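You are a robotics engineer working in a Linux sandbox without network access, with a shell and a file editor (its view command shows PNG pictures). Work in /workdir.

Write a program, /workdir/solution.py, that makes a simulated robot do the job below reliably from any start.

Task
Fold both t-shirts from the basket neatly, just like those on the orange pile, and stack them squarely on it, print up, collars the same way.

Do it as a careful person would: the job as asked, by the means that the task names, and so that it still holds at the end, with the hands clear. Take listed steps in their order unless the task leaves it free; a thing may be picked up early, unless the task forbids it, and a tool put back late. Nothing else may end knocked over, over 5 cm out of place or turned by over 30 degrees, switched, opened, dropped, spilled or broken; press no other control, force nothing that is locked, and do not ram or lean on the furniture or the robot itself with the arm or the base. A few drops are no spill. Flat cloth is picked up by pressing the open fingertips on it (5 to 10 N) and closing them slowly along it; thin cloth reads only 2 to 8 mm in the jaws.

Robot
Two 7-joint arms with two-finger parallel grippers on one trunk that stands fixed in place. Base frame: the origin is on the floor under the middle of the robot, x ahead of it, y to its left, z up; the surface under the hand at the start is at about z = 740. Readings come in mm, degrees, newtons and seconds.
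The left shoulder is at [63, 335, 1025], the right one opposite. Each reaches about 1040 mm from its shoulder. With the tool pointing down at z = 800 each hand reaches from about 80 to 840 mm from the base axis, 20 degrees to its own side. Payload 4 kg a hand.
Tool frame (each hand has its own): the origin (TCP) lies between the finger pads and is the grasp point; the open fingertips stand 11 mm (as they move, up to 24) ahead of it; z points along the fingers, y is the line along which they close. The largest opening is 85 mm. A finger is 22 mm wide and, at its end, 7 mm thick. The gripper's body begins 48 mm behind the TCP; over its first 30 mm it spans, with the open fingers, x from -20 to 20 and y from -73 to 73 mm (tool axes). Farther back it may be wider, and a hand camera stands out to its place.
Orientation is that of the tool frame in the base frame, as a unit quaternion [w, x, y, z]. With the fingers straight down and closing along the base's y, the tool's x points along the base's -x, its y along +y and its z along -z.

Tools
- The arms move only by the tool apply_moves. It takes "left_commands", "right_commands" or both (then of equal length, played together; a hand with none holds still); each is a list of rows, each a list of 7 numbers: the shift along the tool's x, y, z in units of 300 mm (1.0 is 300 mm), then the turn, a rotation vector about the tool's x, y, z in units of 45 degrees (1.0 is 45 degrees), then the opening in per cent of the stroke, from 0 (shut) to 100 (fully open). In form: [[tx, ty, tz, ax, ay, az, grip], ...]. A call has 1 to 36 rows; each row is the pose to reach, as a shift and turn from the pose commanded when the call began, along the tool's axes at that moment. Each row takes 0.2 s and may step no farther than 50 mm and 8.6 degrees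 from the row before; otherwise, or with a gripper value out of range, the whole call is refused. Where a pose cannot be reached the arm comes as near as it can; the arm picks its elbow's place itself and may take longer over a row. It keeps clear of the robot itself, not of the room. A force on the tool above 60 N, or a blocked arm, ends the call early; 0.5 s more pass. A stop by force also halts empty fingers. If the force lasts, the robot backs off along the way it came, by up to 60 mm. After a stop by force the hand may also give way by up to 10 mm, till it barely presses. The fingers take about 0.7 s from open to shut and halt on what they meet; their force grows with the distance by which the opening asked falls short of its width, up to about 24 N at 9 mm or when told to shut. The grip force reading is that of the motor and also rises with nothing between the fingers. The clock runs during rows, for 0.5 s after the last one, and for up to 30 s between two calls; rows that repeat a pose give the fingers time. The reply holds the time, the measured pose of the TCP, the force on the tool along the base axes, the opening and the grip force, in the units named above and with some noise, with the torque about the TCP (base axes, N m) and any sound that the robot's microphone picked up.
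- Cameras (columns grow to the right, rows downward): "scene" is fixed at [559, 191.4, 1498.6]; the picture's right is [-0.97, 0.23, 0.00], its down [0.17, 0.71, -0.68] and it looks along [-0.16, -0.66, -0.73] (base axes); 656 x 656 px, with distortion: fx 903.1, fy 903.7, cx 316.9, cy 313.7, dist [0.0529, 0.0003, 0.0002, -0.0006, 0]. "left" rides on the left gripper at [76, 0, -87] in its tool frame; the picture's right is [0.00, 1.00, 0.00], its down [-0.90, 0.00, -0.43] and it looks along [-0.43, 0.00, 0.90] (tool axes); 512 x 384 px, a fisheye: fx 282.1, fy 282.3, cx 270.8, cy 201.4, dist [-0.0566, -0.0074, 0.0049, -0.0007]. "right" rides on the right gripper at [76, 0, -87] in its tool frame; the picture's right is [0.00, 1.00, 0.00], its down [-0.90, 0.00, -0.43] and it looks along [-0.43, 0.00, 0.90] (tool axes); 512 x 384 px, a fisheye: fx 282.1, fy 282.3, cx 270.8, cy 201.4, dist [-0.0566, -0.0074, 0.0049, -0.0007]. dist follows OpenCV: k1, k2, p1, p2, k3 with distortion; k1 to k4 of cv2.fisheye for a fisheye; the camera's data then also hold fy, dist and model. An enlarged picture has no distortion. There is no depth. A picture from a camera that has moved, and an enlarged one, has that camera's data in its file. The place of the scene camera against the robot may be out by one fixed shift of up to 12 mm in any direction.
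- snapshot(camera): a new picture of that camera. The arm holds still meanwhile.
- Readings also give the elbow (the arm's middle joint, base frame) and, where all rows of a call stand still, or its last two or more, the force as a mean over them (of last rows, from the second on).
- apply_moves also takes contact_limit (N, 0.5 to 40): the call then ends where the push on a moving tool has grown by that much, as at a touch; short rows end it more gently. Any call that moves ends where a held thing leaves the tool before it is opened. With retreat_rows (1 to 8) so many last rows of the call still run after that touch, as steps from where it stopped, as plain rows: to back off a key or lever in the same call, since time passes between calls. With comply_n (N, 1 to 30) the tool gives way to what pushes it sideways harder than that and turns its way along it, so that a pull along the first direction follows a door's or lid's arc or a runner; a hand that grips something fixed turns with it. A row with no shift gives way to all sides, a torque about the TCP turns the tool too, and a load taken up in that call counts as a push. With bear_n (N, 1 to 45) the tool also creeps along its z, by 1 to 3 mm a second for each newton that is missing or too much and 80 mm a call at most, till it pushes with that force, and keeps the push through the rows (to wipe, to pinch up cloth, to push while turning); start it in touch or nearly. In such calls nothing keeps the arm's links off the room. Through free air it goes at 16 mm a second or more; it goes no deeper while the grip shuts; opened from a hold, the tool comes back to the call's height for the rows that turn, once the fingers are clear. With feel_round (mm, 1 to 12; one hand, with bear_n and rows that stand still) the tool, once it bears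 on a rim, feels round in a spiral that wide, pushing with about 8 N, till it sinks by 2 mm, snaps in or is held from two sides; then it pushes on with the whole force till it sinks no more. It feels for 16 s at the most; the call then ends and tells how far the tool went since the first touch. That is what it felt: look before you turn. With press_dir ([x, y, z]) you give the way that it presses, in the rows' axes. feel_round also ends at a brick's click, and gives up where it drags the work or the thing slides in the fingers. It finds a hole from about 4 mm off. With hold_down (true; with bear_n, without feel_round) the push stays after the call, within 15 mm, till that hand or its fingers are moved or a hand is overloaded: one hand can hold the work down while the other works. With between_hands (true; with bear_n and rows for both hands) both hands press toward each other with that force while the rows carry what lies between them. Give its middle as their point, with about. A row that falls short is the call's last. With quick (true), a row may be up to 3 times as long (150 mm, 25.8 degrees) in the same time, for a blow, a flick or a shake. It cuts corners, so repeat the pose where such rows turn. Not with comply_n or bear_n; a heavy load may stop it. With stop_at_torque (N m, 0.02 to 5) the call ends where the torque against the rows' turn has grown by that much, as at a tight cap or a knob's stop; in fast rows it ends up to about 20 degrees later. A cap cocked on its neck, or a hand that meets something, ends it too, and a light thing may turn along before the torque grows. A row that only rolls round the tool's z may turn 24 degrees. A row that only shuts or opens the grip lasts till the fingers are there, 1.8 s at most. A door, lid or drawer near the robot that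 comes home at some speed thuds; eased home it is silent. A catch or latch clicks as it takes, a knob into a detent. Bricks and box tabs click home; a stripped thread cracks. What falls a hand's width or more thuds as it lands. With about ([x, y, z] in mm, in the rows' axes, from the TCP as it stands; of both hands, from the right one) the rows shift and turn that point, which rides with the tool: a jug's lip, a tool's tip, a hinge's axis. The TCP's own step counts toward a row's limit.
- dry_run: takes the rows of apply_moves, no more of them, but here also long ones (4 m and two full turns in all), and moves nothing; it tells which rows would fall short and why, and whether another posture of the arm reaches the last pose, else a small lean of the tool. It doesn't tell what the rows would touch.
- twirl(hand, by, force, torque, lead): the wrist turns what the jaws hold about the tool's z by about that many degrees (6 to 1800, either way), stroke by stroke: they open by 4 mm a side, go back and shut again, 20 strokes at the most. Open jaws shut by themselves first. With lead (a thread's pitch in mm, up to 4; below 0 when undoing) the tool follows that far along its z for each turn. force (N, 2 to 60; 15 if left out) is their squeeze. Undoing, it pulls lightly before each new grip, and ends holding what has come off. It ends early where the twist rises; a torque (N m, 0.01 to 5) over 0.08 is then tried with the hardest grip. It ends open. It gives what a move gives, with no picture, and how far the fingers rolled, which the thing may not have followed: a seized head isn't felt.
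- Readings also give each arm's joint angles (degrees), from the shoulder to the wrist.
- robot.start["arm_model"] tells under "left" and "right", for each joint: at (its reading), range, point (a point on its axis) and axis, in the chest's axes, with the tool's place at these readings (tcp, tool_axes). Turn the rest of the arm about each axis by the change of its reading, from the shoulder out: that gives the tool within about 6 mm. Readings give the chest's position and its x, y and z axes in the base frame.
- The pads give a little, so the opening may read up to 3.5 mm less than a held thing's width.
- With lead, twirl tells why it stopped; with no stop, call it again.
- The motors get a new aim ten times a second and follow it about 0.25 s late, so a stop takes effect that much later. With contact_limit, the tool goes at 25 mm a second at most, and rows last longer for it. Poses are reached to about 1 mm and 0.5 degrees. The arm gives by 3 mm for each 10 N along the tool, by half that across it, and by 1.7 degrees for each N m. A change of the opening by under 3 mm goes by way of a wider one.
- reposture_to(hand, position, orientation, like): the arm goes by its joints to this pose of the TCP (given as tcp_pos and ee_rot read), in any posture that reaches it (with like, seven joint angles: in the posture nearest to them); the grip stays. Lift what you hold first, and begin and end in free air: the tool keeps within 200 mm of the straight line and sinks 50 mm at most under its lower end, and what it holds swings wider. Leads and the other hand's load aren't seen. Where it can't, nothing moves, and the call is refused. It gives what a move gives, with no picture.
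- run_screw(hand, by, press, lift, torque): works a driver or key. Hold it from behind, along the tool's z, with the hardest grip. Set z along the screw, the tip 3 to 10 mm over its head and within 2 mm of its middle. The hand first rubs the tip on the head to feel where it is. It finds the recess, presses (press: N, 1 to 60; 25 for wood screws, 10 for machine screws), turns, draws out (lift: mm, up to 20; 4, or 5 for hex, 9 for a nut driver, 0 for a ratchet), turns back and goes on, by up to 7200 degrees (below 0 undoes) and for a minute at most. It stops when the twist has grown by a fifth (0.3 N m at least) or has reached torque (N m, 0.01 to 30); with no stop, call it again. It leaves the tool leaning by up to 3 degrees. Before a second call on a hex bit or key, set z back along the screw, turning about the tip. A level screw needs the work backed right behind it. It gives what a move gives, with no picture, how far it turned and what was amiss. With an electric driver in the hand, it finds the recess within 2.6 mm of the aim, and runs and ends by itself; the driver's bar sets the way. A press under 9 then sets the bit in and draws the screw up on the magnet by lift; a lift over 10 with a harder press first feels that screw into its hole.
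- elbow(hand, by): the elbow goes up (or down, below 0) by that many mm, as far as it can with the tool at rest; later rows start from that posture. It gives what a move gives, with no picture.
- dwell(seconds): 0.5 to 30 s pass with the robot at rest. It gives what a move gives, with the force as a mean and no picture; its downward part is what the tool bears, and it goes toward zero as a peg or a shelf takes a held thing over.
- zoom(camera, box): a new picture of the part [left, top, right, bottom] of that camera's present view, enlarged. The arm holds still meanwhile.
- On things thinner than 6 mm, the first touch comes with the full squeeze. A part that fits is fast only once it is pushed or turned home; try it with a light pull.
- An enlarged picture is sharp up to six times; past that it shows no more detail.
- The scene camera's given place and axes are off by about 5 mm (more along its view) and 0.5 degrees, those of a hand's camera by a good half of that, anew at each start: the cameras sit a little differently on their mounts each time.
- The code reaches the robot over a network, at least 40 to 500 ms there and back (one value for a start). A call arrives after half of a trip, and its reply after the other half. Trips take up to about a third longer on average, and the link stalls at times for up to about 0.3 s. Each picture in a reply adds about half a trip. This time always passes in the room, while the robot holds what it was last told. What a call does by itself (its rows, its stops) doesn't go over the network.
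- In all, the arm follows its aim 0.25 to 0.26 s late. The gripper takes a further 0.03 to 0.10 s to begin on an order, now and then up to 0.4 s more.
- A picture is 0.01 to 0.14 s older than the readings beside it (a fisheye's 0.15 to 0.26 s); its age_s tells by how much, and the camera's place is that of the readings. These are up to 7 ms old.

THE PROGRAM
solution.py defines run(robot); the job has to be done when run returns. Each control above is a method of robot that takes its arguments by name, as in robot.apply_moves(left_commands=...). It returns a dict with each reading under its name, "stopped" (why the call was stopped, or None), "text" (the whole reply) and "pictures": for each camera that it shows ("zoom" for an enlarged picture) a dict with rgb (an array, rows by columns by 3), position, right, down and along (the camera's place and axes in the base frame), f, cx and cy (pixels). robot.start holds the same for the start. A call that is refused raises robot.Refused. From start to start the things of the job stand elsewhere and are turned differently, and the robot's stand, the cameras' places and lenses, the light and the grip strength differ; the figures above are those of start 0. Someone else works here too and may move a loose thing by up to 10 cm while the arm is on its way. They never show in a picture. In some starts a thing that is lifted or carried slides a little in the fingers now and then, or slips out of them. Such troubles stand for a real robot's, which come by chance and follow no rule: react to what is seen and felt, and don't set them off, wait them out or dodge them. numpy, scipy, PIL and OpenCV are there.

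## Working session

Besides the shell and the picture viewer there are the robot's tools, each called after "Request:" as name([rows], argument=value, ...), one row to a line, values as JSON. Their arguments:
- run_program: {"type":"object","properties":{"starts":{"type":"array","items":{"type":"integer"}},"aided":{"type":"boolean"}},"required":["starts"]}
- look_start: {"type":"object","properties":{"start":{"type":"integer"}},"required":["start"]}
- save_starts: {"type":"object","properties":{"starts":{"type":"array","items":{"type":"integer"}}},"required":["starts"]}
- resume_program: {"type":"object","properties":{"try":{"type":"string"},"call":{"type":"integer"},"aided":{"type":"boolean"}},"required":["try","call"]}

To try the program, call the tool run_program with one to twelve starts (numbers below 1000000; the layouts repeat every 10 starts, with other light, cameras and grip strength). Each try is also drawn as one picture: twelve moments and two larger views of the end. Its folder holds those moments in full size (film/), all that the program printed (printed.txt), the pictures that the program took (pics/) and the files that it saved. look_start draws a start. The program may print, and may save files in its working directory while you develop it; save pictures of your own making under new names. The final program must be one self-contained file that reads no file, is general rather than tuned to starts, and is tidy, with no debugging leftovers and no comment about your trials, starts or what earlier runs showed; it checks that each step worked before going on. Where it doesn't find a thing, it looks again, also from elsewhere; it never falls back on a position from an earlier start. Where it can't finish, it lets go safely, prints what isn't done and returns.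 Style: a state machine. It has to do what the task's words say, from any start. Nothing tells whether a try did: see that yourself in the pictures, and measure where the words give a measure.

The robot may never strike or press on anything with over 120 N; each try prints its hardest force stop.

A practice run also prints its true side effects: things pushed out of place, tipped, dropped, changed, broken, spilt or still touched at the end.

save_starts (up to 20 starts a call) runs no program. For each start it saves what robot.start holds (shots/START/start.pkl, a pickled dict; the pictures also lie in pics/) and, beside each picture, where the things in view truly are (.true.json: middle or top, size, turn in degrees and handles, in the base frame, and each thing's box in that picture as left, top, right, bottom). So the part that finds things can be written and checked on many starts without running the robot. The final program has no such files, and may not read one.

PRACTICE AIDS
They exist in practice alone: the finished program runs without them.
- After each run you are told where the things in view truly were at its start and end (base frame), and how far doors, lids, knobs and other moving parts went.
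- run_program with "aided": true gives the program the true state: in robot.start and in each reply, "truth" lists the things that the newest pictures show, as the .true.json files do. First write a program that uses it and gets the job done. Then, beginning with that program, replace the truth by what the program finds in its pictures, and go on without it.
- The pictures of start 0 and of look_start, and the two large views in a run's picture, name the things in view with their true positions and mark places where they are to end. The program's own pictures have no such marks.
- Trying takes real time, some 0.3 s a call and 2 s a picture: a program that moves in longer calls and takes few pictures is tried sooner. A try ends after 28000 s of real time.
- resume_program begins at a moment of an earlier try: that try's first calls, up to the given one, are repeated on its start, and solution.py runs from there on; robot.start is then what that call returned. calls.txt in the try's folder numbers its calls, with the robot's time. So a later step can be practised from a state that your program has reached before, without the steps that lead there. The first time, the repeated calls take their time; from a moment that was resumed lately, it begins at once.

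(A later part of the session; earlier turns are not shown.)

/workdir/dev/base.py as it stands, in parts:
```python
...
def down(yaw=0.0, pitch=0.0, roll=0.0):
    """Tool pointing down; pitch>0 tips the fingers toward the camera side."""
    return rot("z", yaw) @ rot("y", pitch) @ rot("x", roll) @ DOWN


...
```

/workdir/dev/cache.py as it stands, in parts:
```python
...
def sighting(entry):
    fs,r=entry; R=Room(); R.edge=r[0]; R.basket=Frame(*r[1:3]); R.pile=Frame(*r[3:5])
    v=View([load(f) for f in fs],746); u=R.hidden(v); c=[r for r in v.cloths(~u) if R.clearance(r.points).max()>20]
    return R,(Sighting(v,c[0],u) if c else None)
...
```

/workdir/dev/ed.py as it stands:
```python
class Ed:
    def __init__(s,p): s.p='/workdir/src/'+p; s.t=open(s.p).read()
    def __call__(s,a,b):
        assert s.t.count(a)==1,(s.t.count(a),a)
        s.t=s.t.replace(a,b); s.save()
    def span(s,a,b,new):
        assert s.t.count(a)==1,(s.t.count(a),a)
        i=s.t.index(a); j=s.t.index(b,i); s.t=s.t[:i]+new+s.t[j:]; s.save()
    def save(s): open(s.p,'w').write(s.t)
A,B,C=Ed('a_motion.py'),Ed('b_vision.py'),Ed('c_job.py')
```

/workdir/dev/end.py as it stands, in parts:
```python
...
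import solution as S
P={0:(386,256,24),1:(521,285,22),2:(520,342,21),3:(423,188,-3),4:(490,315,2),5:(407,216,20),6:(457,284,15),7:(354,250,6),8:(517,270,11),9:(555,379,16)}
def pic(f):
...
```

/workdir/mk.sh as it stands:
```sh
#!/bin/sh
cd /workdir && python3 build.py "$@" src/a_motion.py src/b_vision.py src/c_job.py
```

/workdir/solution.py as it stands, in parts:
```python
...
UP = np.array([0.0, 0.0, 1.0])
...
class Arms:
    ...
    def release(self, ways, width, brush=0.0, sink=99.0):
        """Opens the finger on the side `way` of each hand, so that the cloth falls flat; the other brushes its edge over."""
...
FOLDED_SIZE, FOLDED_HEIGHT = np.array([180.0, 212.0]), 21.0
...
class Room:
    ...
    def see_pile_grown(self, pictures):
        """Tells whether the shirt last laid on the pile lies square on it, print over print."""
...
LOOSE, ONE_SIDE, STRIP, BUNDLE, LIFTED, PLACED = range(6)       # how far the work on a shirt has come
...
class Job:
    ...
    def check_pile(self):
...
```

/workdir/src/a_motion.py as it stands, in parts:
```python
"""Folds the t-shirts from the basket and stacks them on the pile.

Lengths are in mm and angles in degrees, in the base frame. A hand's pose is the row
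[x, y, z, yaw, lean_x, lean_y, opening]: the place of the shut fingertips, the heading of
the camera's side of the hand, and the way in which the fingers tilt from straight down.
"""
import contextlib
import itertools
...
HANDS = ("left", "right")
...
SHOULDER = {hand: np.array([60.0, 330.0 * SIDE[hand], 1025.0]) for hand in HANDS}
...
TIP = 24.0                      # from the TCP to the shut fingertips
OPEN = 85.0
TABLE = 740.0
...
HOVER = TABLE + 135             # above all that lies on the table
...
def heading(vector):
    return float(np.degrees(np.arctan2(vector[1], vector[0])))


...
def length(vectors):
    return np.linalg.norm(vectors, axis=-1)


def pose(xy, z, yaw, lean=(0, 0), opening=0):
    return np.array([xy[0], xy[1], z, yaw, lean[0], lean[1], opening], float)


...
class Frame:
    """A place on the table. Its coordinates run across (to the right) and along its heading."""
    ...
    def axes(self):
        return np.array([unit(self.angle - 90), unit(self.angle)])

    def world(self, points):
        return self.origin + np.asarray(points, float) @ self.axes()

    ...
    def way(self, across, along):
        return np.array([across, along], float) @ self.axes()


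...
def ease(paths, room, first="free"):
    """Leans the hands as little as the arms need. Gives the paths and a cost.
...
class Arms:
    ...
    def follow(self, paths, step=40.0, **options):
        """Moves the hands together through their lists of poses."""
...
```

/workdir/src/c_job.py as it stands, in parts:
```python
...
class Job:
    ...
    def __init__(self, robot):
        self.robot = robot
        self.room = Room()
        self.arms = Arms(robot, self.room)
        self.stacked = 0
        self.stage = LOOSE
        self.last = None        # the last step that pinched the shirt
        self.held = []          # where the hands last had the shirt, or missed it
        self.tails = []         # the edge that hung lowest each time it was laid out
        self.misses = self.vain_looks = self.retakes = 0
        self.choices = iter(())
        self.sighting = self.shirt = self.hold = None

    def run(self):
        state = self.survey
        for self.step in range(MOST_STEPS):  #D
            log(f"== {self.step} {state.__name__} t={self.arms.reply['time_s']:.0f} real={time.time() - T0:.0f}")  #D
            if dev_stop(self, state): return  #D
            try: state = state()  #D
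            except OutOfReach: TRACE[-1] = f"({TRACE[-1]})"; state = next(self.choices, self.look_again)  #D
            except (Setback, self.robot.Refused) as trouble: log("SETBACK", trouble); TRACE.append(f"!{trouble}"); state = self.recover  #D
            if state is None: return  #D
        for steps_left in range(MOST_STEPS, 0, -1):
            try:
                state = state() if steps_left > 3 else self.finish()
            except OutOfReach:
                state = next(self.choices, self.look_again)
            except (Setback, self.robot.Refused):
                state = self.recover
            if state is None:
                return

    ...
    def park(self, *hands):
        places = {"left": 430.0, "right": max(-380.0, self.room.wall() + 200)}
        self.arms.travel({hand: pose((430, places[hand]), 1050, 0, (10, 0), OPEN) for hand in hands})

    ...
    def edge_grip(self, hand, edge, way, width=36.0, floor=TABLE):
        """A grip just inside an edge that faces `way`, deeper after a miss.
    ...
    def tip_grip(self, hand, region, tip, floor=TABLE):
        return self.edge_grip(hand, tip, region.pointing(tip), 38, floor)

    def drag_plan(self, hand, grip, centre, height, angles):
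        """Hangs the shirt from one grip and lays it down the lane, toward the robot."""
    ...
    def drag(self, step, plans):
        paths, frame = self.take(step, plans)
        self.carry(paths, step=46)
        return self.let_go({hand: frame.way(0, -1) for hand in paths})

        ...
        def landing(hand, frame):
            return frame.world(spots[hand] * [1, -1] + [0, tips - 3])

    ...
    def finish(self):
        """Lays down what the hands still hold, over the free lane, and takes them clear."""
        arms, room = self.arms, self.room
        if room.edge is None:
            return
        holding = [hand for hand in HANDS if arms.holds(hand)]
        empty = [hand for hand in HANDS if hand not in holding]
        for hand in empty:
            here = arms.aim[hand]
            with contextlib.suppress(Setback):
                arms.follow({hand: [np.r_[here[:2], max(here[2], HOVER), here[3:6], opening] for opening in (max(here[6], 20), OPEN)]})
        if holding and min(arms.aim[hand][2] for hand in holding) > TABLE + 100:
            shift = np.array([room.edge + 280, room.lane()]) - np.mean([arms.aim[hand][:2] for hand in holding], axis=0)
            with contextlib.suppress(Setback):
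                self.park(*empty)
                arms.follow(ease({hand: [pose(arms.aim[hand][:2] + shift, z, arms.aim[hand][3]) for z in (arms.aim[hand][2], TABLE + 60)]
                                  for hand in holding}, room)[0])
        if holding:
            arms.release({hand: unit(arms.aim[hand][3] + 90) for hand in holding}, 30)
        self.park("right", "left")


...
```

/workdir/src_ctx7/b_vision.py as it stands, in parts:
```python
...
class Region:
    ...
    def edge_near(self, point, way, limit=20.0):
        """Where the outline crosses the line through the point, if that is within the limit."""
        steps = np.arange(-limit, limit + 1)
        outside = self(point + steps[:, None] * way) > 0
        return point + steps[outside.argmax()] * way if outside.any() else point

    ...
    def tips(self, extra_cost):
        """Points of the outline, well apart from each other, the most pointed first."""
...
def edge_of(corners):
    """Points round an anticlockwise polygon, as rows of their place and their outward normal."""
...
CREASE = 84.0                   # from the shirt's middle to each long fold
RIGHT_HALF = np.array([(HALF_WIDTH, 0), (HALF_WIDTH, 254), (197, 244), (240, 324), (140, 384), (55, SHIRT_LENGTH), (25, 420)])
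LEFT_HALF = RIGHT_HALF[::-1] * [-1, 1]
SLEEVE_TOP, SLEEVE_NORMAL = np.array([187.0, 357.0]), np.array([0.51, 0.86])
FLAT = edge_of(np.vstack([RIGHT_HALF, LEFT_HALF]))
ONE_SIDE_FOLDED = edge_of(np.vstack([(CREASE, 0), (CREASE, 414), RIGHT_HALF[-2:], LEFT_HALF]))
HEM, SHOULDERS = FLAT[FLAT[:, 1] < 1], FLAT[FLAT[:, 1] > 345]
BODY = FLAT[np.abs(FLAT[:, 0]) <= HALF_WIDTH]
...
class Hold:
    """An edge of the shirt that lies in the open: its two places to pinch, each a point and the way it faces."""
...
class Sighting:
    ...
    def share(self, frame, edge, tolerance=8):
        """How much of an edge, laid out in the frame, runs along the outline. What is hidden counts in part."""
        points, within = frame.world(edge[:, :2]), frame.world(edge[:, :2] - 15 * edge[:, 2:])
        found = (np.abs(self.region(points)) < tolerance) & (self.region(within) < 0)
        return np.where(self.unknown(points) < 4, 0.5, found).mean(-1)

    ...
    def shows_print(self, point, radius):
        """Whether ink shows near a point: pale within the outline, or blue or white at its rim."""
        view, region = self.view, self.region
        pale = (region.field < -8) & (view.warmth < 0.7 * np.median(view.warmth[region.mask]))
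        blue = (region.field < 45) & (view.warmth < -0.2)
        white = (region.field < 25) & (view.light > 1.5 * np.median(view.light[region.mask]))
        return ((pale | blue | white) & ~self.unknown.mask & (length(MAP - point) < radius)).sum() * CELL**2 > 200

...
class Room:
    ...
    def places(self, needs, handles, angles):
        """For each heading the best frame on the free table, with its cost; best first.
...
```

Request:
resume_program(try="029_start101", call=105, aided=true)

```text
start 101: the program ran to its end; ended at 318 s after 24 calls; force stops 0; side effects: none; picture: runs/033_start101/film.png
truly, at the start (base frame, mm): orange t-shirt middle [719.0, -409.0, 770.0], its own corners (two of the hem, then the upper outer ends) [[702.0, -401.0, 745.0], [736.0, -460.0, 745.0], [757.0, -497.0, 749.0], [654.0, -336.0, 745.0]], the middle of its top edge [719.0, -524.0, 745.0], 24% lying open; orange t-shirt middle [480.0, -415.0, 766.0], its own corners (two of the hem, then the upper outer ends) [[532.0, -409.0, 749.0], [513.0, -417.0, 746.0], [444.0, -357.0, 745.0], [564.0, -494.0, 745.0]], the middle of its top edge [432.0, -459.0, 746.0], 23% lying open; shirt basket middle [605.0, -424.0, 765.0], turned -91.0 degrees; folded orange t-shirt middle [520.0, 285.0, 771.0], turned -68.0 degrees
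truly, at the end (base frame, mm): orange t-shirt middle [720.0, -409.0, 770.0], its own corners (two of the hem, then the upper outer ends) [[702.0, -401.0, 745.0], [736.0, -460.0, 745.0], [757.0, -497.0, 749.0], [654.0, -336.0, 745.0]], the middle of its top edge [719.0, -524.0, 745.0], 24% lying open; orange t-shirt middle [547.0, -18.0, 755.0], its own corners (two of the hem, then the upper outer ends) [[645.0, 38.0, 758.0], [652.0, -26.0, 754.0], [513.0, -21.0, 750.0], [541.0, -23.0, 752.0]], the middle of its top edge [647.0, 7.0, 755.0], 25% lying open; shirt basket middle [605.0, -424.0, 765.0], turned -91.0 degrees; folded orange t-shirt middle [520.0, 285.0, 771.0], turned -68.0 degrees
```

```bash
cd /workdir; cat > dev/zz.py <<'E'
import sys,cv2,glob,numpy as np
ims=[]
for d in sys.argv[1:]:
    f=sorted(glob.glob(d+'/pics/*_zoom.png'))[-1]; im=cv2.resize(cv2.imread(f),(480,480),interpolation=cv2.INTER_AREA); cv2.putText(im,d[5:],(3,14),0,.5,(0,255,255)); ims.append(im)
cv2.imwrite('view/a.png',np.hstack(ims))
E
python3 dev/zz.py runs/032_start101 runs/033_start101
```

```text
(no output)
```

View /workdir/view/a.png

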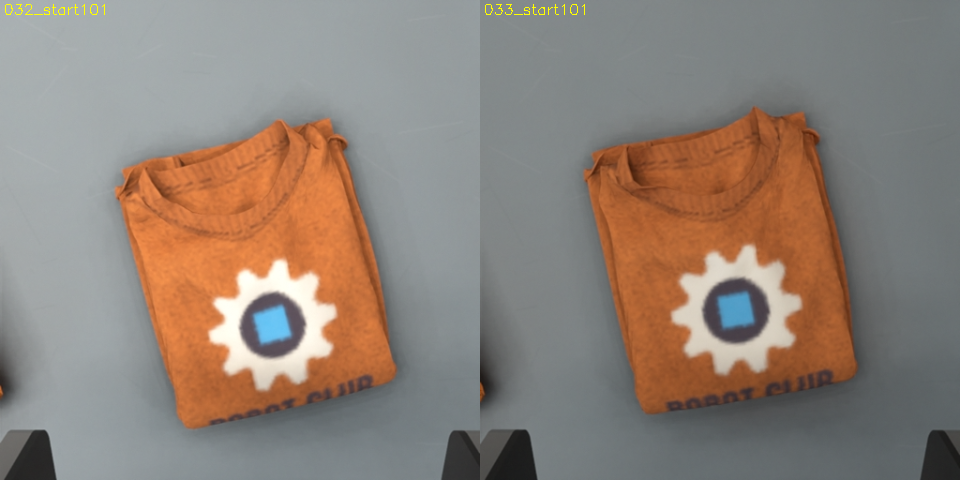

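```bash
cd /workdir && PYTHONPATH=dev python3 - <<'E'
from ed import *
A("def release(self, ways, width, brush=0.0, sink=99.0):","def release(self, ways, width, brush=0.0):")
A('''        """Opens the finger on the side `way` of each hand, so that the cloth falls flat; the other brushes its edge over."""
''','''        """Opens the finger on the side `way` of each hand, so that the cloth falls flat.

        With `brush`, the other finger then strokes its edge over, while the first is kept above the cloth.
        """
''')
A("rise = UP * max(0, -aside[2] * width - sink)","rise = UP * (max(0, -aside[2] * width - 8) if brush else 0)")
C('''    def check_pile(self):
        room = self.room''','''    def check_pile(self):
        """Counts the shirt as stacked if it was laid down, not dropped, and lies square on the pile."""
        room = self.room''')
C("        if not room.see_pile_grown(","        if self.stage < PLACED or not room.see_pile_grown(")
C("""        if self.stage == PLACED:
            self.stacked, self.retakes = self.stacked + 1, 0
            room.pile_top += FOLDED_HEIGHT
        self.stage = LOOSE
""","""        self.stacked, self.stage, self.retakes = self.stacked + 1, LOOSE, 0
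        room.pile_top += FOLDED_HEIGHT
""")
E
./mk.sh && OMP_NUM_THREADS=1 timeout 400 python3 dev/fake.py 322 722 2>&1 | tail -4 | cut -c1-300; cat build.py; ./mk.sh --final; python3 -m pyflakes solution.py 2>&1 | head; wc solution.py; grep -n "#D\|log(\|TRACE\|dev_\|sketch\|time\.\|open(" solution.py; awk 'length>140' solution.py | wc -l; awk 'length>120' solution.py | wc -l
python3 - <<'E'
import re,ast,collections
s=open('/workdir/solution.py').read(); t=ast.parse(s)
names=set()
for n in ast.walk(t):
    if isinstance(n,(ast.FunctionDef,ast.ClassDef)): names.add(n.name)
    if isinstance(n,ast.Name) and isinstance(n.ctx,ast.Store): names.add(n.id)
    if isinstance(n,ast.Attribute) and isinstance(n.ctx,ast.Store): names.add(n.attr)
    if isinstance(n,ast.arg): names.add(n.arg)
loads={n.id for n in ast.walk(t) if isinstance(n,ast.Name) and isinstance(n.ctx,ast.Load)}|{n.attr for n in ast.walk(t) if isinstance(n,ast.Attribute) and isinstance(n.ctx,ast.Load)}
print('unused',names-loads)
for f in ast.walk(t):
    if isinstance(f,ast.FunctionDef):
        st={n.id for n in ast.walk(f) if isinstance(n,ast.Name) and isinstance(n.ctx,ast.Store)}|{a.arg for a in f.args.args}
        ld={n.id for n in ast.walk(f) if isinstance(n,ast.Name) and isinstance(n.ctx,ast.Load)}
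        if st-ld-{'_','self'}: print(f.name,st-ld-{'_','self'})
import builtins
print('undefined',{n.id for n in ast.walk(t) if isinstance(n,ast.Name)}-names-set(dir(builtins)))
E
```

```text
322 survey fetch spreadH (spreadS^) turn_asideS^ spreadH^ first second in_half stack check_pile fetch stretch spreadS first second in_half stack check_pile finish t=625 real=78
   wall gap 160 ups 0
722 survey fetch spreadH (spreadS^) turn_asideS^ spreadH^ first second in_half stack check_pile fetch stretch spreadS first second in_half stack check_pile finish t=638 real=67
   wall gap 136 ups 0
#!/usr/bin/env python3
"""build.py [--final] parts..."""
import sys,re
final='--final' in sys.argv
parts=[a for a in sys.argv[1:] if not a.startswith('--')]
t='\n'.join(open(p).read() for p in parts)
if final: t='\n'.join(l for l in t.split('\n') if not l.rstrip().endswith('#D'))
open('/workdir/solution.py','w').write(t); compile(t,'s','exec')
python3.13: No module named pyflakes
 1324  8498 70401 solution.py
673:        layers, found = np.dstack([np.log(view.light), bare, likely]).astype(np.float32), []
5
33
unused {'_', '__init__', '__call__'}
undefined {'itertools', 'least_squares', 'np', 'itemgetter', 'ndimage', 'contextlib', 'cv2', 'Rotation', 'dataclass'}
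```

```bash
cd /workdir && awk 'length>128 {print NR": "$0}' solution.py; grep -n -B1 -A3 "^# -----" solution.py | cut -c1-60 | head -60; tail -12 solution.py
```

```text
299:             error = np.r_[(goal[:3] - TIP * goal_axes[:, 2] - points[7]) / 1000, Rotation.from_matrix(goal_axes @ axes[7:]).as_rotvec()]
566: BOTH_SIDES_FOLDED = edge_of(np.vstack([(CREASE, 0), (CREASE, 414), RIGHT_HALF[-2:], LEFT_HALF[:2], (-CREASE, 414), (-CREASE, 0)]))
628:                 frames.append(Frame(Frame(0, angle).way(across[rim].min() + np.ptp(across[rim]) / 2, np.median(along[rim])), angle))
629:         return max((frame for frame in frames if self.share(frame, HEM, 11) > 0.86), key=lambda frame: self.share(frame, HEM, 4), default=None)
639:         return Hold([(self.region.edge_near(frame.world([side * 172, 365]), way, 30), heading(way)) for side, way in ways.items()],
859:             if sighting.share(found, edge, 11) > 0.6 and length((found.world(edge[:, :2]) - frame.world(edge[:, :2])).mean(0)) < limit:
1039:         return self.drag(self.fetch, (self.drag_plan("right", self.tip_grip("right", cloth, tip, TABLE + 4), cloth.centre, 580, (0, 10))
1050:         return self.drag(self.draw_out, (self.drag_plan(hand, self.tip_grip(hand, region, tip), region.centre, 540, (10, 20, 30))
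1071:                  ((widest + 10, 0, 25, 8), (215, 20, 40, 15), (110, 15, 20, 15), (40, 50, 10, 30), (180, -200, 15, 20), (150, -drop, 40, 15))]
1072:         handles = [("left", (widest - 15, 0)), ("right", (15 - widest, 0)), ("left", (widest - 50, -200)), ("right", (50, -270))]
1095:         grips = {hand: self.edge_grip(hand, *place, 33) for hand, place in zip(HANDS, hold.places[::-1 if hold.print_up else 1])}
1106:                 path += [pose(frame.world([side * half, tail + way * gone]), TABLE + z, yaw - side * way * toe, frame.way(-side * 10, -way * back))
1107:                          for gone, z, toe, back in ((-30, drop + 35, 0, 0), (10, drop - 25, 0, 0), (drop - 50, 50, 15, 15), (drop, 17, 25, 25))]
1200:                 drawn = pose(frame.world(spots[hand]), TABLE + 30, first[3] + frame.angle - strip.angle, frame.way(-side * 15, 20))
1231:         source, target = Frame(bundle.world([0, -size[1] / 2]), bundle.angle), Frame(room.pile.world([0, 10 - size[1] / 2]), room.pile.angle)
1238:             """Jaws that lean away miss the lowest layer: where the hand must lean to reach, they are turned toward the corner."""
1308:                 arms.follow({hand: [np.r_[here[:2], max(here[2], HOVER), here[3:6], opening] for opening in (max(here[6], 20), OPEN)]})
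1313:                 arms.follow(ease({hand: [pose(arms.aim[hand][:2] + shift, z, arms.aim[hand][3]) for z in (arms.aim[hand][2], TABLE + 60)]
51-
52:# -------------------------------------------------------
53-
54-def unit(angle):
55-    return np.array([np.cos(np.radians(angle)), np.sin(np
--
101-
102:# ------------------------------------------------------
103-
104-def tool_axes(poses):
105-    poses = np.atleast_2d(poses)
--
211-
212:# ------------------------------------------------------
213-
214-@dataclass
215-class Grip:
--
406-
407:# ------------------------------------------------------
408-
409-CELL = 2.0                      # side of a cell of the 
410-MAP_CORNER = np.array([100.0, -700.0])
--
543-
544:# ------------------------------------------------------
545-
546-def edge_of(corners):
547-    """Points round an anticlockwise polygon, as rows of
--
648-
649:# ------------------------------------------------------
650-
651-BASKET_SIZE, RIM = np.array([280.0, 500.0]), TABLE + 50
652-FOLDED_SIZE, FOLDED_HEIGHT = np.array([180.0, 212.0]), 2
--
781-
782:# ------------------------------------------------------
783-
784-SHIRTS = 2
785-MOST_STEPS = 220
                arms.follow(ease({hand: [pose(arms.aim[hand][:2] + shift, z, arms.aim[hand][3]) for z in (arms.aim[hand][2], TABLE + 60)]
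                                  for hand in holding}, room)[0])
        if holding:
            arms.release({hand: unit(arms.aim[hand][3] + 90) for hand in holding}, 30)
        self.park("right", "left")


def run(robot):
    job = Job(robot)
    job.run()
    if job.stacked < SHIRTS:
        print(f"Not done: {SHIRTS - job.stacked} of {SHIRTS} shirts are not folded and stacked.")
```

```bash
cd /workdir && PYTHONPATH=dev python3 - <<'E'
from ed import *
A("""            error = np.r_[(goal[:3] - TIP * goal_axes[:, 2] - points[7]) / 1000, Rotation.from_matrix(goal_axes @ axes[7:]).as_rotvec()]
""","""            error = np.r_[(goal[:3] - TIP * goal_axes[:, 2] - points[7]) / 1000,
                          Rotation.from_matrix(goal_axes @ axes[7:]).as_rotvec()]
""")
A('''"""Folds the t-shirts from the basket and stacks them on the pile.

''','''"""Folds the t-shirts from the basket and stacks them on the pile.

Each shirt is hung up and laid down until it lies flat with its print down. Its sides are then
folded in, it is folded in half and laid on the pile. After every step the hands' cameras look at
it, and what they show decides the next state.

''')
B("""BOTH_SIDES_FOLDED = edge_of(np.vstack([(CREASE, 0), (CREASE, 414), RIGHT_HALF[-2:], LEFT_HALF[:2], (-CREASE, 414), (-CREASE, 0)]))
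""","""BOTH_SIDES_FOLDED = edge_of(np.vstack([FOLDED_HALF, FOLDED_HALF[::-1] * [-1, 1]]))
""")
B("""ONE_SIDE_FOLDED = edge_of(np.vstack([(CREASE, 0), (CREASE, 414), RIGHT_HALF[-2:], LEFT_HALF]))
""","""ONE_SIDE_FOLDED = edge_of(np.vstack([FOLDED_HALF, LEFT_HALF]))
""")
B("""LEFT_HALF = RIGHT_HALF[::-1] * [-1, 1]
""","""LEFT_HALF = RIGHT_HALF[::-1] * [-1, 1]
FOLDED_HALF = np.vstack([(CREASE, 0), (CREASE, 414), RIGHT_HALF[-2:]])
""")
B("""                frames.append(Frame(Frame(0, angle).way(across[rim].min() + np.ptp(across[rim]) / 2, np.median(along[rim])), angle))
        return max((frame for frame in frames if self.share(frame, HEM, 11) > 0.86), key=lambda frame: self.share(frame, HEM, 4), default=None)
""","""                middle = Frame(0, angle).way(across[rim].min() + np.ptp(across[rim]) / 2, np.median(along[rim]))
                frames.append(Frame(middle, angle))
        straight = [frame for frame in frames if self.share(frame, HEM, 11) > 0.86]
        return max(straight, key=lambda frame: self.share(frame, HEM, 4), default=None)
""")
B("""        return Hold([(self.region.edge_near(frame.world([side * 172, 365]), way, 30), heading(way)) for side, way in ways.items()],
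                    346, 0, self.shows_print(frame.world([0, 320]), 55))
""","""        places = [(self.region.edge_near(frame.world([side * 172, 365]), way, 30), heading(way)) for side, way in ways.items()]
        return Hold(places, 346, 0, self.shows_print(frame.world([0, 320]), 55))
""")
C("""            if sighting.share(found, edge, 11) > 0.6 and length((found.world(edge[:, :2]) - frame.world(edge[:, :2])).mean(0)) < limit:
""","""            shift = (found.world(edge[:, :2]) - frame.world(edge[:, :2])).mean(0)
            if sighting.share(found, edge, 11) > 0.6 and length(shift) < limit:
""")
C("""        return self.drag(self.fetch, (self.drag_plan("right", self.tip_grip("right", cloth, tip, TABLE + 4), cloth.centre, 580, (0, 10))
                                      for tip in cloth.tips(remoteness)))
""","""        grips = (self.tip_grip("right", cloth, tip, TABLE + 4) for tip in cloth.tips(remoteness))
        return self.drag(self.fetch, (self.drag_plan("right", grip, cloth.centre, 580, (0, 10)) for grip in grips))
""")
C("""        return self.drag(self.draw_out, (self.drag_plan(hand, self.tip_grip(hand, region, tip), region.centre, 540, (10, 20, 30))
                                         for tip in region.tips(dullness)
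                                         for hand in sorted(HANDS, key=lambda hand: length(tip - SHOULDER[hand][:2]))))
""","""        plans = (self.drag_plan(hand, self.tip_grip(hand, region, tip), region.centre, 540, (10, 20, 30))
                 for tip in region.tips(dullness) for hand in sorted(HANDS, key=lambda hand: length(tip - SHOULDER[hand][:2])))
        return self.drag(self.draw_out, plans)
""")
C("""                 ((widest + 10, 0, 25, 8), (215, 20, 40, 15), (110, 15, 20, 15), (40, 50, 10, 30), (180, -200, 15, 20), (150, -drop, 40, 15))]
        handles = [("left", (widest - 15, 0)), ("right", (15 - widest, 0)), ("left", (widest - 50, -200)), ("right", (50, -270))]
""","""                 ((widest + 10, 0, 25, 8), (215, 20, 40, 15), (110, 15, 20, 15), (40, 50, 10, 30),
                  (180, -200, 15, 20), (150, -drop, 40, 15))]
        handles = [("left", (widest - 15, 0)), ("right", (15 - widest, 0)),
                   ("left", (widest - 50, -200)), ("right", (50, -270))]
""")
C("""        grips = {hand: self.edge_grip(hand, *place, 33) for hand, place in zip(HANDS, hold.places[::-1 if hold.print_up else 1])}
""","""        corners = hold.places[::-1] if hold.print_up else hold.places
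        grips = {hand: self.edge_grip(hand, *corner, 33) for hand, corner in zip(HANDS, corners)}
""")
C("""                path += [pose(frame.world([side * half, tail + way * gone]), TABLE + z, yaw - side * way * toe, frame.way(-side * 10, -way * back))
                         for gone, z, toe, back in ((-30, drop + 35, 0, 0), (10, drop - 25, 0, 0), (drop - 50, 50, 15, 15), (drop, 17, 25, 25))]
""","""                for gone, z, slant in ((-30, drop + 35, 0), (10, drop - 25, 0), (drop - 50, 50, 15), (drop, 17, 25)):
                    path.append(pose(frame.world([side * half, tail + way * gone]), TABLE + z,
                                     yaw - side * way * slant, frame.way(-side * 10, -way * slant)))
""")
C("""                drawn = pose(frame.world(spots[hand]), TABLE + 30, first[3] + frame.angle - strip.angle, frame.way(-side * 15, 20))
                last = pose(landing(hand, frame), TABLE + 24, drawn[3], frame.way(-side * 15, 38))
""","""                yaw = first[3] + frame.angle - strip.angle
                drawn = pose(frame.world(spots[hand]), TABLE + 30, yaw, frame.way(-side * 15, 20))
                last = pose(landing(hand, frame), TABLE + 24, yaw, frame.way(-side * 15, 38))
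""")
C("""        source, target = Frame(bundle.world([0, -size[1] / 2]), bundle.angle), Frame(room.pile.world([0, 10 - size[1] / 2]), room.pile.angle)
""","""        source = Frame(bundle.world([0, -size[1] / 2]), bundle.angle)
        target = Frame(room.pile.world([0, 10 - size[1] / 2]), room.pile.angle)
""")
C('''"""Jaws that lean away miss the lowest layer: where the hand must lean to reach, they are turned toward the corner."""''',
  '''"""Level jaws get under all layers: where the hand must lean to reach, they are turned toward the corner."""''')
C("""            here = arms.aim[hand]
            with contextlib.suppress(Setback):
                arms.follow({hand: [np.r_[here[:2], max(here[2], HOVER), here[3:6], opening] for opening in (max(here[6], 20), OPEN)]})
""","""            here = arms.aim[hand]
            raised = np.r_[here[:2], max(here[2], HOVER), here[3:6]]
            with contextlib.suppress(Setback):
                arms.follow({hand: [np.r_[raised, opening] for opening in (max(here[6], 20), OPEN)]})
""")
C("""            with contextlib.suppress(Setback):
                self.park(*empty)
                arms.follow(ease({hand: [pose(arms.aim[hand][:2] + shift, z, arms.aim[hand][3]) for z in (arms.aim[hand][2], TABLE + 60)]
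                                  for hand in holding}, room)[0])
""","""            paths = {hand: [pose(here[:2] + shift, z, here[3]) for z in (here[2], TABLE + 60)]
                     for hand, here in arms.aim.items() if hand in holding}
            with contextlib.suppress(Setback):
                self.park(*empty)
                arms.follow(ease(paths, room)[0])
""")
C("""            except (Setback, self.robot.Refused):
                state = self.recover
""","""            except (Setback, self.robot.Refused) as trouble:
                print(f"The step {state.__name__} did not work ({trouble}); letting go to look again.")
                state = self.recover
""")
C("""        self.misses = self.vain_looks = self.retakes = 0
        self.choices = iter(())
""","""        self.misses = 0         # pinches in a row that got no cloth
        self.vain_looks = 0     # looks in a row that showed nothing to do
        self.retakes = 0        # attempts to stack this shirt that were given up
        self.choices = iter(())
""")
E
./mk.sh && OMP_NUM_THREADS=1 timeout 400 python3 dev/fake.py 322 722 2>&1 | tail -4 | cut -c1-300; sed -n 1,200p dev/fake.py | tail -32 | cut -c1-200
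```

```text
322 survey fetch spreadH (spreadS^) turn_asideS^ spreadH^ first second in_half stack check_pile fetch stretch spreadS first second in_half stack check_pile finish t=625 real=70
   wall gap 160 ups 0
722 survey fetch spreadH (spreadS^) turn_asideS^ spreadH^ first second in_half stack check_pile fetch stretch spreadS first second in_half stack check_pile finish t=638 real=63
   wall gap 136 ups 0
        pic['rgb']=im; return s.rep(pictures={camera:pic})
import types
OLD=types.ModuleType('old'); sys.modules['old']=OLD; exec(open('/workdir/src_ctx2/a_motion.py').read()+open('/workdir/src_ctx2/b_vision.py').read(),OLD.__dict__); Lie=OLD.Lie
orig=S.Job.let_go
def let_go(job,ways,*a,**k):
    f=job.robot; A={h:job.arms.aim[h][:2].copy() for h in ways}; n=job.last.__name__; f.logo=None
    if n in('fetch','draw_out'):
        if n=='fetch': f.inb.remove(min(f.inb,key=lambda a:length(f.B.world([0,a])-job.held[0])))
        (h,p),=A.items(); F=Frame(p,heading(-ways[h])); Rg=OLD.Region.mirrored([(10,-20),(60,100),(90,330),(8,490)]); f.shape=lambda q:Rg(F.local(q))
        if n=='fetch' and len(f.inb)==1 and not os.environ.get('T'):
            F=Frame(F.origin,F.angle+90); F=Frame(F.world([205,-320]),F.angle); f.shape=Lie(F,-90,-240).distance; f.logo=F.world([0,288]) if f.flip<2 else None
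    elif n=='stretch':
        d=heading(A['right']-A['left']); F=Frame(0,d+51); F.origin=A['left']-20*unit(d)-F.way(-160,0); L=Lie(F,-51,-100.7); f.shape=L.distance
        if os.environ.get('T'): F=Frame((A['left']+A['right'])/2,d-90); F=Frame(F.world([0,-310]),F.angle); f.shape=Lie(F,90,330).distance
        if f.flip: f.logo=F.world([0,288])
    elif n=='turn_aside':
        F=Frame((A['left']+A['right'])/2,heading(A['left']-A['right'])+(90 if job.hold.tail==0 else -90)); F=Frame(F.world([0,-job.hold.along]),F.angle)
        f.shape=(Lie(F,-90,-100) if job.hold.tail==0 else Lie(F,90,270)).distance; f.logo=F.world([0,288 if job.hold.tail==0 else 215]) if job.hold.print_up else None
    elif n.startswith('spread'):
        F=Frame((A['left']+A['right'])/2,heading(A['left']-A['right'])+90); f.F=Frame(F.world([0,-job.hold.along]),F.angle); f.shape=Lie(f.F).distance; f.k=0
        if f.flip==2: f.logo=f.F.world([0,288]); f.flip=0
    elif n=='fold_side':
        f.k+=1; f.shape=Lie(f.F,0,84).distance if f.k==1 else lambda q:box_distance(f.F.local(q)-[0,215],(170,430))
    elif n=='fold_in_half':
        F=Frame((A["left"]+A["right"])/2,heading(-ways["left"])); f.shape=lambda q:box_distance(F.local(q)-[0,70],(178,215)); f.logo=F.world([0,103])
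    else: f.shape=None; f.top+=21
    return orig(job,ways,*a,**k)
S.Job.let_go=let_go
if __name__=='__main__':
  for a in sys.argv[1:]:
    n,flip=int(a[0]),int(a[1]); d=f'/tmp/fake{a}'; os.system(f'rm -rf {d}; mkdir {d}'); os.chdir(d); S.TRACE.clear(); S.LIMIT=1e9; S.T0=time.time(); S.SHIRTS=int(a[2]) if len(a)>2 else 1; S.MOST_STEPS
    print(a,end=' '); f=Fake(n,flip); S.run(f); print('   wall gap',round(f.gap),'ups',f.ups)
```

```bash
cd /workdir && ./mk.sh --final && sed 's/S.TRACE.clear();//' dev/fake.py > dev/fakef.py && grep -n "^import\|^from" dev/fakef.py | head -5; sed -i '1,/^import/s/^import /import time\nimport /' dev/fakef.py; OMP_NUM_THREADS=1 timeout 400 python3 dev/fakef.py 922 2>&1 | tail -4 | cut -c1-300; cp solution.py final_v1.py; md5sum solution.py
```

```text
1:import sys,os,json,glob,time; sys.path[:0]=['/workdir','/workdir/dev']
2:import solution as S; from solution import *
4:import pickle; MODEL=pickle.load(open('/workdir/shots/5/start.pkl','rb'))['arm_model']
58:import types
922    wall gap 128 ups 0
1b2e9d3e11ce24f7b3df55570c29d7e4  solution.py
```

Request:
run_program(starts=[70,72,73,75,77,79])

```text
start 70: the program ran to its end; ended at 1519 s after 611 calls; force stops 0; side effects: none; picture: runs/034_start70/film.png
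truly, at the start (base frame, mm): orange t-shirt middle [575.0, -460.0, 770.0], its own corners (two of the hem, then the upper outer ends) [[557.0, -452.0, 745.0], [591.0, -511.0, 745.0], [612.0, -548.0, 749.0], [510.0, -386.0, 745.0]], the middle of its top edge [574.0, -575.0, 745.0], 24% lying open; orange t-shirt middle [336.0, -465.0, 766.0], its own corners (two of the hem, then the upper outer ends) [[388.0, -459.0, 749.0], [369.0, -467.0, 746.0], [299.0, -407.0, 745.0], [420.0, -545.0, 745.0]], the middle of its top edge [287.0, -509.0, 746.0], 22% lying open; shirt basket middle [460.0, -475.0, 765.0], turned -91.0 degrees; folded orange t-shirt middle [386.0, 256.0, 771.0], turned -66.0 degrees; folded orange t-shirt middle [393.0, 263.0, 750.0], turned -68.0 degrees
truly, at the end (base frame, mm): orange t-shirt middle [377.0, 258.0, 818.0], its own corners (two of the hem, then the upper outer ends) [[442.0, 339.0, 827.0], [482.0, 258.0, 826.0], [351.0, 267.0, 810.0], [398.0, 206.0, 815.0]], the middle of its top edge [468.0, 325.0, 825.0], 26% lying open; orange t-shirt middle [380.0, 258.0, 792.0], its own corners (two of the hem, then the upper outer ends) [[464.0, 329.0, 796.0], [487.0, 270.0, 791.0], [357.0, 226.0, 789.0], [411.0, 302.0, 795.0]], the middle of its top edge [478.0, 291.0, 791.0], 27% lying open; shirt basket middle [460.0, -475.0, 765.0], turned -91.0 degrees; folded orange t-shirt middle [389.0, 255.0, 771.0], turned -64.0 degrees; folded orange t-shirt middle [393.0, 263.0, 750.0], turned -68.0 degrees
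The step fetch did not work (a move fell short); letting go to look again.

start 72: the program ran to its end; ended at 1217 s after 447 calls; force stops 0; side effects: none; picture: runs/034_start72/film.png
truly, at the start (base frame, mm): orange t-shirt middle [732.0, -304.0, 770.0], its own corners (two of the hem, then the upper outer ends) [[715.0, -297.0, 745.0], [750.0, -355.0, 745.0], [772.0, -391.0, 749.0], [665.0, -232.0, 745.0]], the middle of its top edge [734.0, -419.0, 745.0], 24% lying open; orange t-shirt middle [493.0, -315.0, 766.0], its own corners (two of the hem, then the upper outer ends) [[545.0, -308.0, 749.0], [526.0, -316.0, 746.0], [455.0, -258.0, 745.0], [579.0, -392.0, 745.0]], the middle of its top edge [446.0, -360.0, 746.0], 23% lying open; shirt basket middle [618.0, -322.0, 765.0], turned -89.0 degrees
truly, at the end (base frame, mm): orange t-shirt middle [513.0, 341.0, 818.0], its own corners (two of the hem, then the upper outer ends) [[596.0, 400.0, 811.0], [628.0, 362.0, 810.0], [457.0, 314.0, 816.0], [541.0, 381.0, 833.0]], the middle of its top edge [613.0, 358.0, 822.0], 24% lying open; orange t-shirt middle [526.0, 347.0, 792.0], its own corners (two of the hem, then the upper outer ends) [[628.0, 426.0, 785.0], [621.0, 355.0, 792.0], [518.0, 379.0, 792.0], [538.0, 316.0, 793.0]], the middle of its top edge [629.0, 366.0, 792.0], 26% lying open; folded orange t-shirt middle [520.0, 342.0, 771.0], turned -69.0 degrees; folded orange t-shirt middle [528.0, 350.0, 750.0], turned -71.0 degrees; shirt basket middle [618.0, -322.0, 765.0], turned -89.0 degrees

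start 73: the program ran to its end; ended at 941 s after 343 calls; force stops 0; side effects: none; picture: runs/034_start73/film.png
truly, at the start (base frame, mm): orange t-shirt middle [633.0, -411.0, 770.0], its own corners (two of the hem, then the upper outer ends) [[616.0, -403.0, 745.0], [650.0, -461.0, 745.0], [672.0, -498.0, 749.0], [568.0, -337.0, 745.0]], the middle of its top edge [634.0, -526.0, 745.0], 24% lying open; orange t-shirt middle [394.0, -418.0, 766.0], its own corners (two of the hem, then the upper outer ends) [[446.0, -411.0, 749.0], [427.0, -419.0, 746.0], [357.0, -360.0, 745.0], [479.0, -496.0, 745.0]], the middle of its top edge [346.0, -462.0, 746.0], 22% lying open; shirt basket middle [519.0, -426.0, 765.0], turned -90.0 degrees; folded orange t-shirt middle [423.0, 188.0, 771.0], turned -93.0 degrees; folded orange t-shirt middle [433.0, 189.0, 750.0], turned -95.0 degrees
truly, at the end (base frame, mm): orange t-shirt middle [418.0, 186.0, 822.0], its own corners (two of the hem, then the upper outer ends) [[515.0, 227.0, 817.0], [509.0, 169.0, 813.0], [383.0, 152.0, 826.0], [398.0, 186.0, 816.0]], the middle of its top edge [521.0, 190.0, 804.0], 24% lying open; orange t-shirt middle [412.0, 188.0, 794.0], its own corners (two of the hem, then the upper outer ends) [[528.0, 230.0, 793.0], [516.0, 144.0, 803.0], [361.0, 136.0, 790.0], [371.0, 204.0, 786.0]], the middle of its top edge [510.0, 183.0, 795.0], 25% lying open; shirt basket middle [519.0, -426.0, 765.0], turned -90.0 degrees; folded orange t-shirt middle [423.0, 188.0, 771.0], turned -93.0 degrees; folded orange t-shirt middle [433.0, 189.0, 750.0], turned -95.0 degrees

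start 75: the program ran to its end; ended at 1564 s after 543 calls; force stops 0; side effects: none; picture: runs/034_start75/film.png
truly, at the start (base frame, mm): orange t-shirt middle [571.0, -463.0, 770.0], its own corners (two of the hem, then the upper outer ends) [[553.0, -455.0, 745.0], [587.0, -514.0, 745.0], [609.0, -550.0, 749.0], [505.0, -390.0, 745.0]], the middle of its top edge [571.0, -578.0, 745.0], 24% lying open; orange t-shirt middle [332.0, -470.0, 766.0], its own corners (two of the hem, then the upper outer ends) [[383.0, -464.0, 749.0], [364.0, -472.0, 746.0], [294.0, -413.0, 745.0], [416.0, -549.0, 745.0]], the middle of its top edge [284.0, -515.0, 746.0], 23% lying open; shirt basket middle [456.0, -479.0, 765.0], turned -90.0 degrees; folded orange t-shirt middle [407.0, 216.0, 771.0], turned -70.0 degrees
truly, at the end (base frame, mm): orange t-shirt middle [406.0, 212.0, 822.0], its own corners (two of the hem, then the upper outer ends) [[478.0, 288.0, 811.0], [509.0, 229.0, 825.0], [391.0, 183.0, 819.0], [392.0, 226.0, 822.0]], the middle of its top edge [499.0, 255.0, 819.0], 24% lying open; orange t-shirt middle [397.0, 224.0, 794.0], its own corners (two of the hem, then the upper outer ends) [[485.0, 282.0, 791.0], [503.0, 215.0, 794.0], [361.0, 236.0, 796.0], [411.0, 192.0, 791.0]], the middle of its top edge [491.0, 243.0, 803.0], 26% lying open; shirt basket middle [456.0, -479.0, 765.0], turned -90.0 degrees; folded orange t-shirt middle [407.0, 216.0, 771.0], turned -70.0 degrees; folded orange t-shirt middle [416.0, 225.0, 750.0], turned -72.0 degrees
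The step spread did not work (a hand has no cloth); letting go to look again.

start 77: the program ran to its end; ended at 1734 s after 676 calls; force stops 0; side effects: none; picture: runs/034_start77/film.png
truly, at the start (base frame, mm): orange t-shirt middle [576.0, -352.0, 770.0], its own corners (two of the hem, then the upper outer ends) [[559.0, -344.0, 745.0], [593.0, -403.0, 745.0], [615.0, -439.0, 749.0], [510.0, -279.0, 745.0]], the middle of its top edge [577.0, -467.0, 745.0], 24% lying open; orange t-shirt middle [337.0, -360.0, 766.0], its own corners (two of the hem, then the upper outer ends) [[389.0, -353.0, 749.0], [370.0, -362.0, 746.0], [300.0, -303.0, 745.0], [422.0, -438.0, 745.0]], the middle of its top edge [289.0, -405.0, 746.0], 23% lying open; shirt basket middle [462.0, -368.0, 765.0], turned -90.0 degrees; folded orange t-shirt middle [354.0, 250.0, 771.0], turned -84.0 degrees; folded orange t-shirt middle [366.0, 259.0, 750.0], turned -87.0 degrees
truly, at the end (base frame, mm): orange t-shirt middle [350.0, 243.0, 822.0], its own corners (two of the hem, then the upper outer ends) [[442.0, 327.0, 820.0], [442.0, 218.0, 822.0], [321.0, 212.0, 815.0], [360.0, 200.0, 835.0]], the middle of its top edge [444.0, 274.0, 807.0], 24% lying open; orange t-shirt middle [339.0, 240.0, 795.0], its own corners (two of the hem, then the upper outer ends) [[448.0, 337.0, 787.0], [457.0, 225.0, 792.0], [307.0, 192.0, 789.0], [318.0, 238.0, 786.0]], the middle of its top edge [434.0, 249.0, 797.0], 27% lying open; shirt basket middle [462.0, -368.0, 765.0], turned -90.0 degrees; folded orange t-shirt middle [354.0, 251.0, 771.0], turned -84.0 degrees; folded orange t-shirt middle [366.0, 259.0, 750.0], turned -87.0 degrees

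start 79: the program ran to its end; ended at 774 s after 325 calls; force stops 0; side effects: none; picture: runs/034_start79/film.png
truly, at the start (base frame, mm): orange t-shirt middle [728.0, -306.0, 770.0], its own corners (two of the hem, then the upper outer ends) [[711.0, -299.0, 745.0], [746.0, -357.0, 745.0], [767.0, -393.0, 749.0], [662.0, -234.0, 745.0]], the middle of its top edge [730.0, -421.0, 745.0], 24% lying open; orange t-shirt middle [489.0, -316.0, 766.0], its own corners (two of the hem, then the upper outer ends) [[541.0, -309.0, 749.0], [522.0, -317.0, 746.0], [452.0, -259.0, 745.0], [575.0, -394.0, 745.0]], the middle of its top edge [442.0, -361.0, 746.0], 23% lying open; shirt basket middle [614.0, -323.0, 765.0], turned -90.0 degrees
truly, at the end (base frame, mm): orange t-shirt middle [561.0, 373.0, 822.0], its own corners (two of the hem, then the upper outer ends) [[649.0, 427.0, 808.0], [669.0, 384.0, 809.0], [544.0, 329.0, 812.0], [531.0, 379.0, 818.0]], the middle of its top edge [649.0, 410.0, 820.0], 24% lying open; orange t-shirt middle [550.0, 380.0, 795.0], its own corners (two of the hem, then the upper outer ends) [[648.0, 432.0, 796.0], [663.0, 384.0, 795.0], [539.0, 330.0, 790.0], [479.0, 399.0, 794.0]], the middle of its top edge [647.0, 404.0, 793.0], 25% lying open; folded orange t-shirt middle [564.0, 380.0, 771.0], turned -74.0 degrees; folded orange t-shirt middle [574.0, 392.0, 750.0], turned -76.0 degrees; shirt basket middle [614.0, -323.0, 765.0], turned -90.0 degrees
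```

```bash
cd /workdir; sed -i 's/9:(555,379,16)/9:(564,380,16)/' dev/end.py; python3 dev/end.py runs/034_start*
```

```text
(no output)
```

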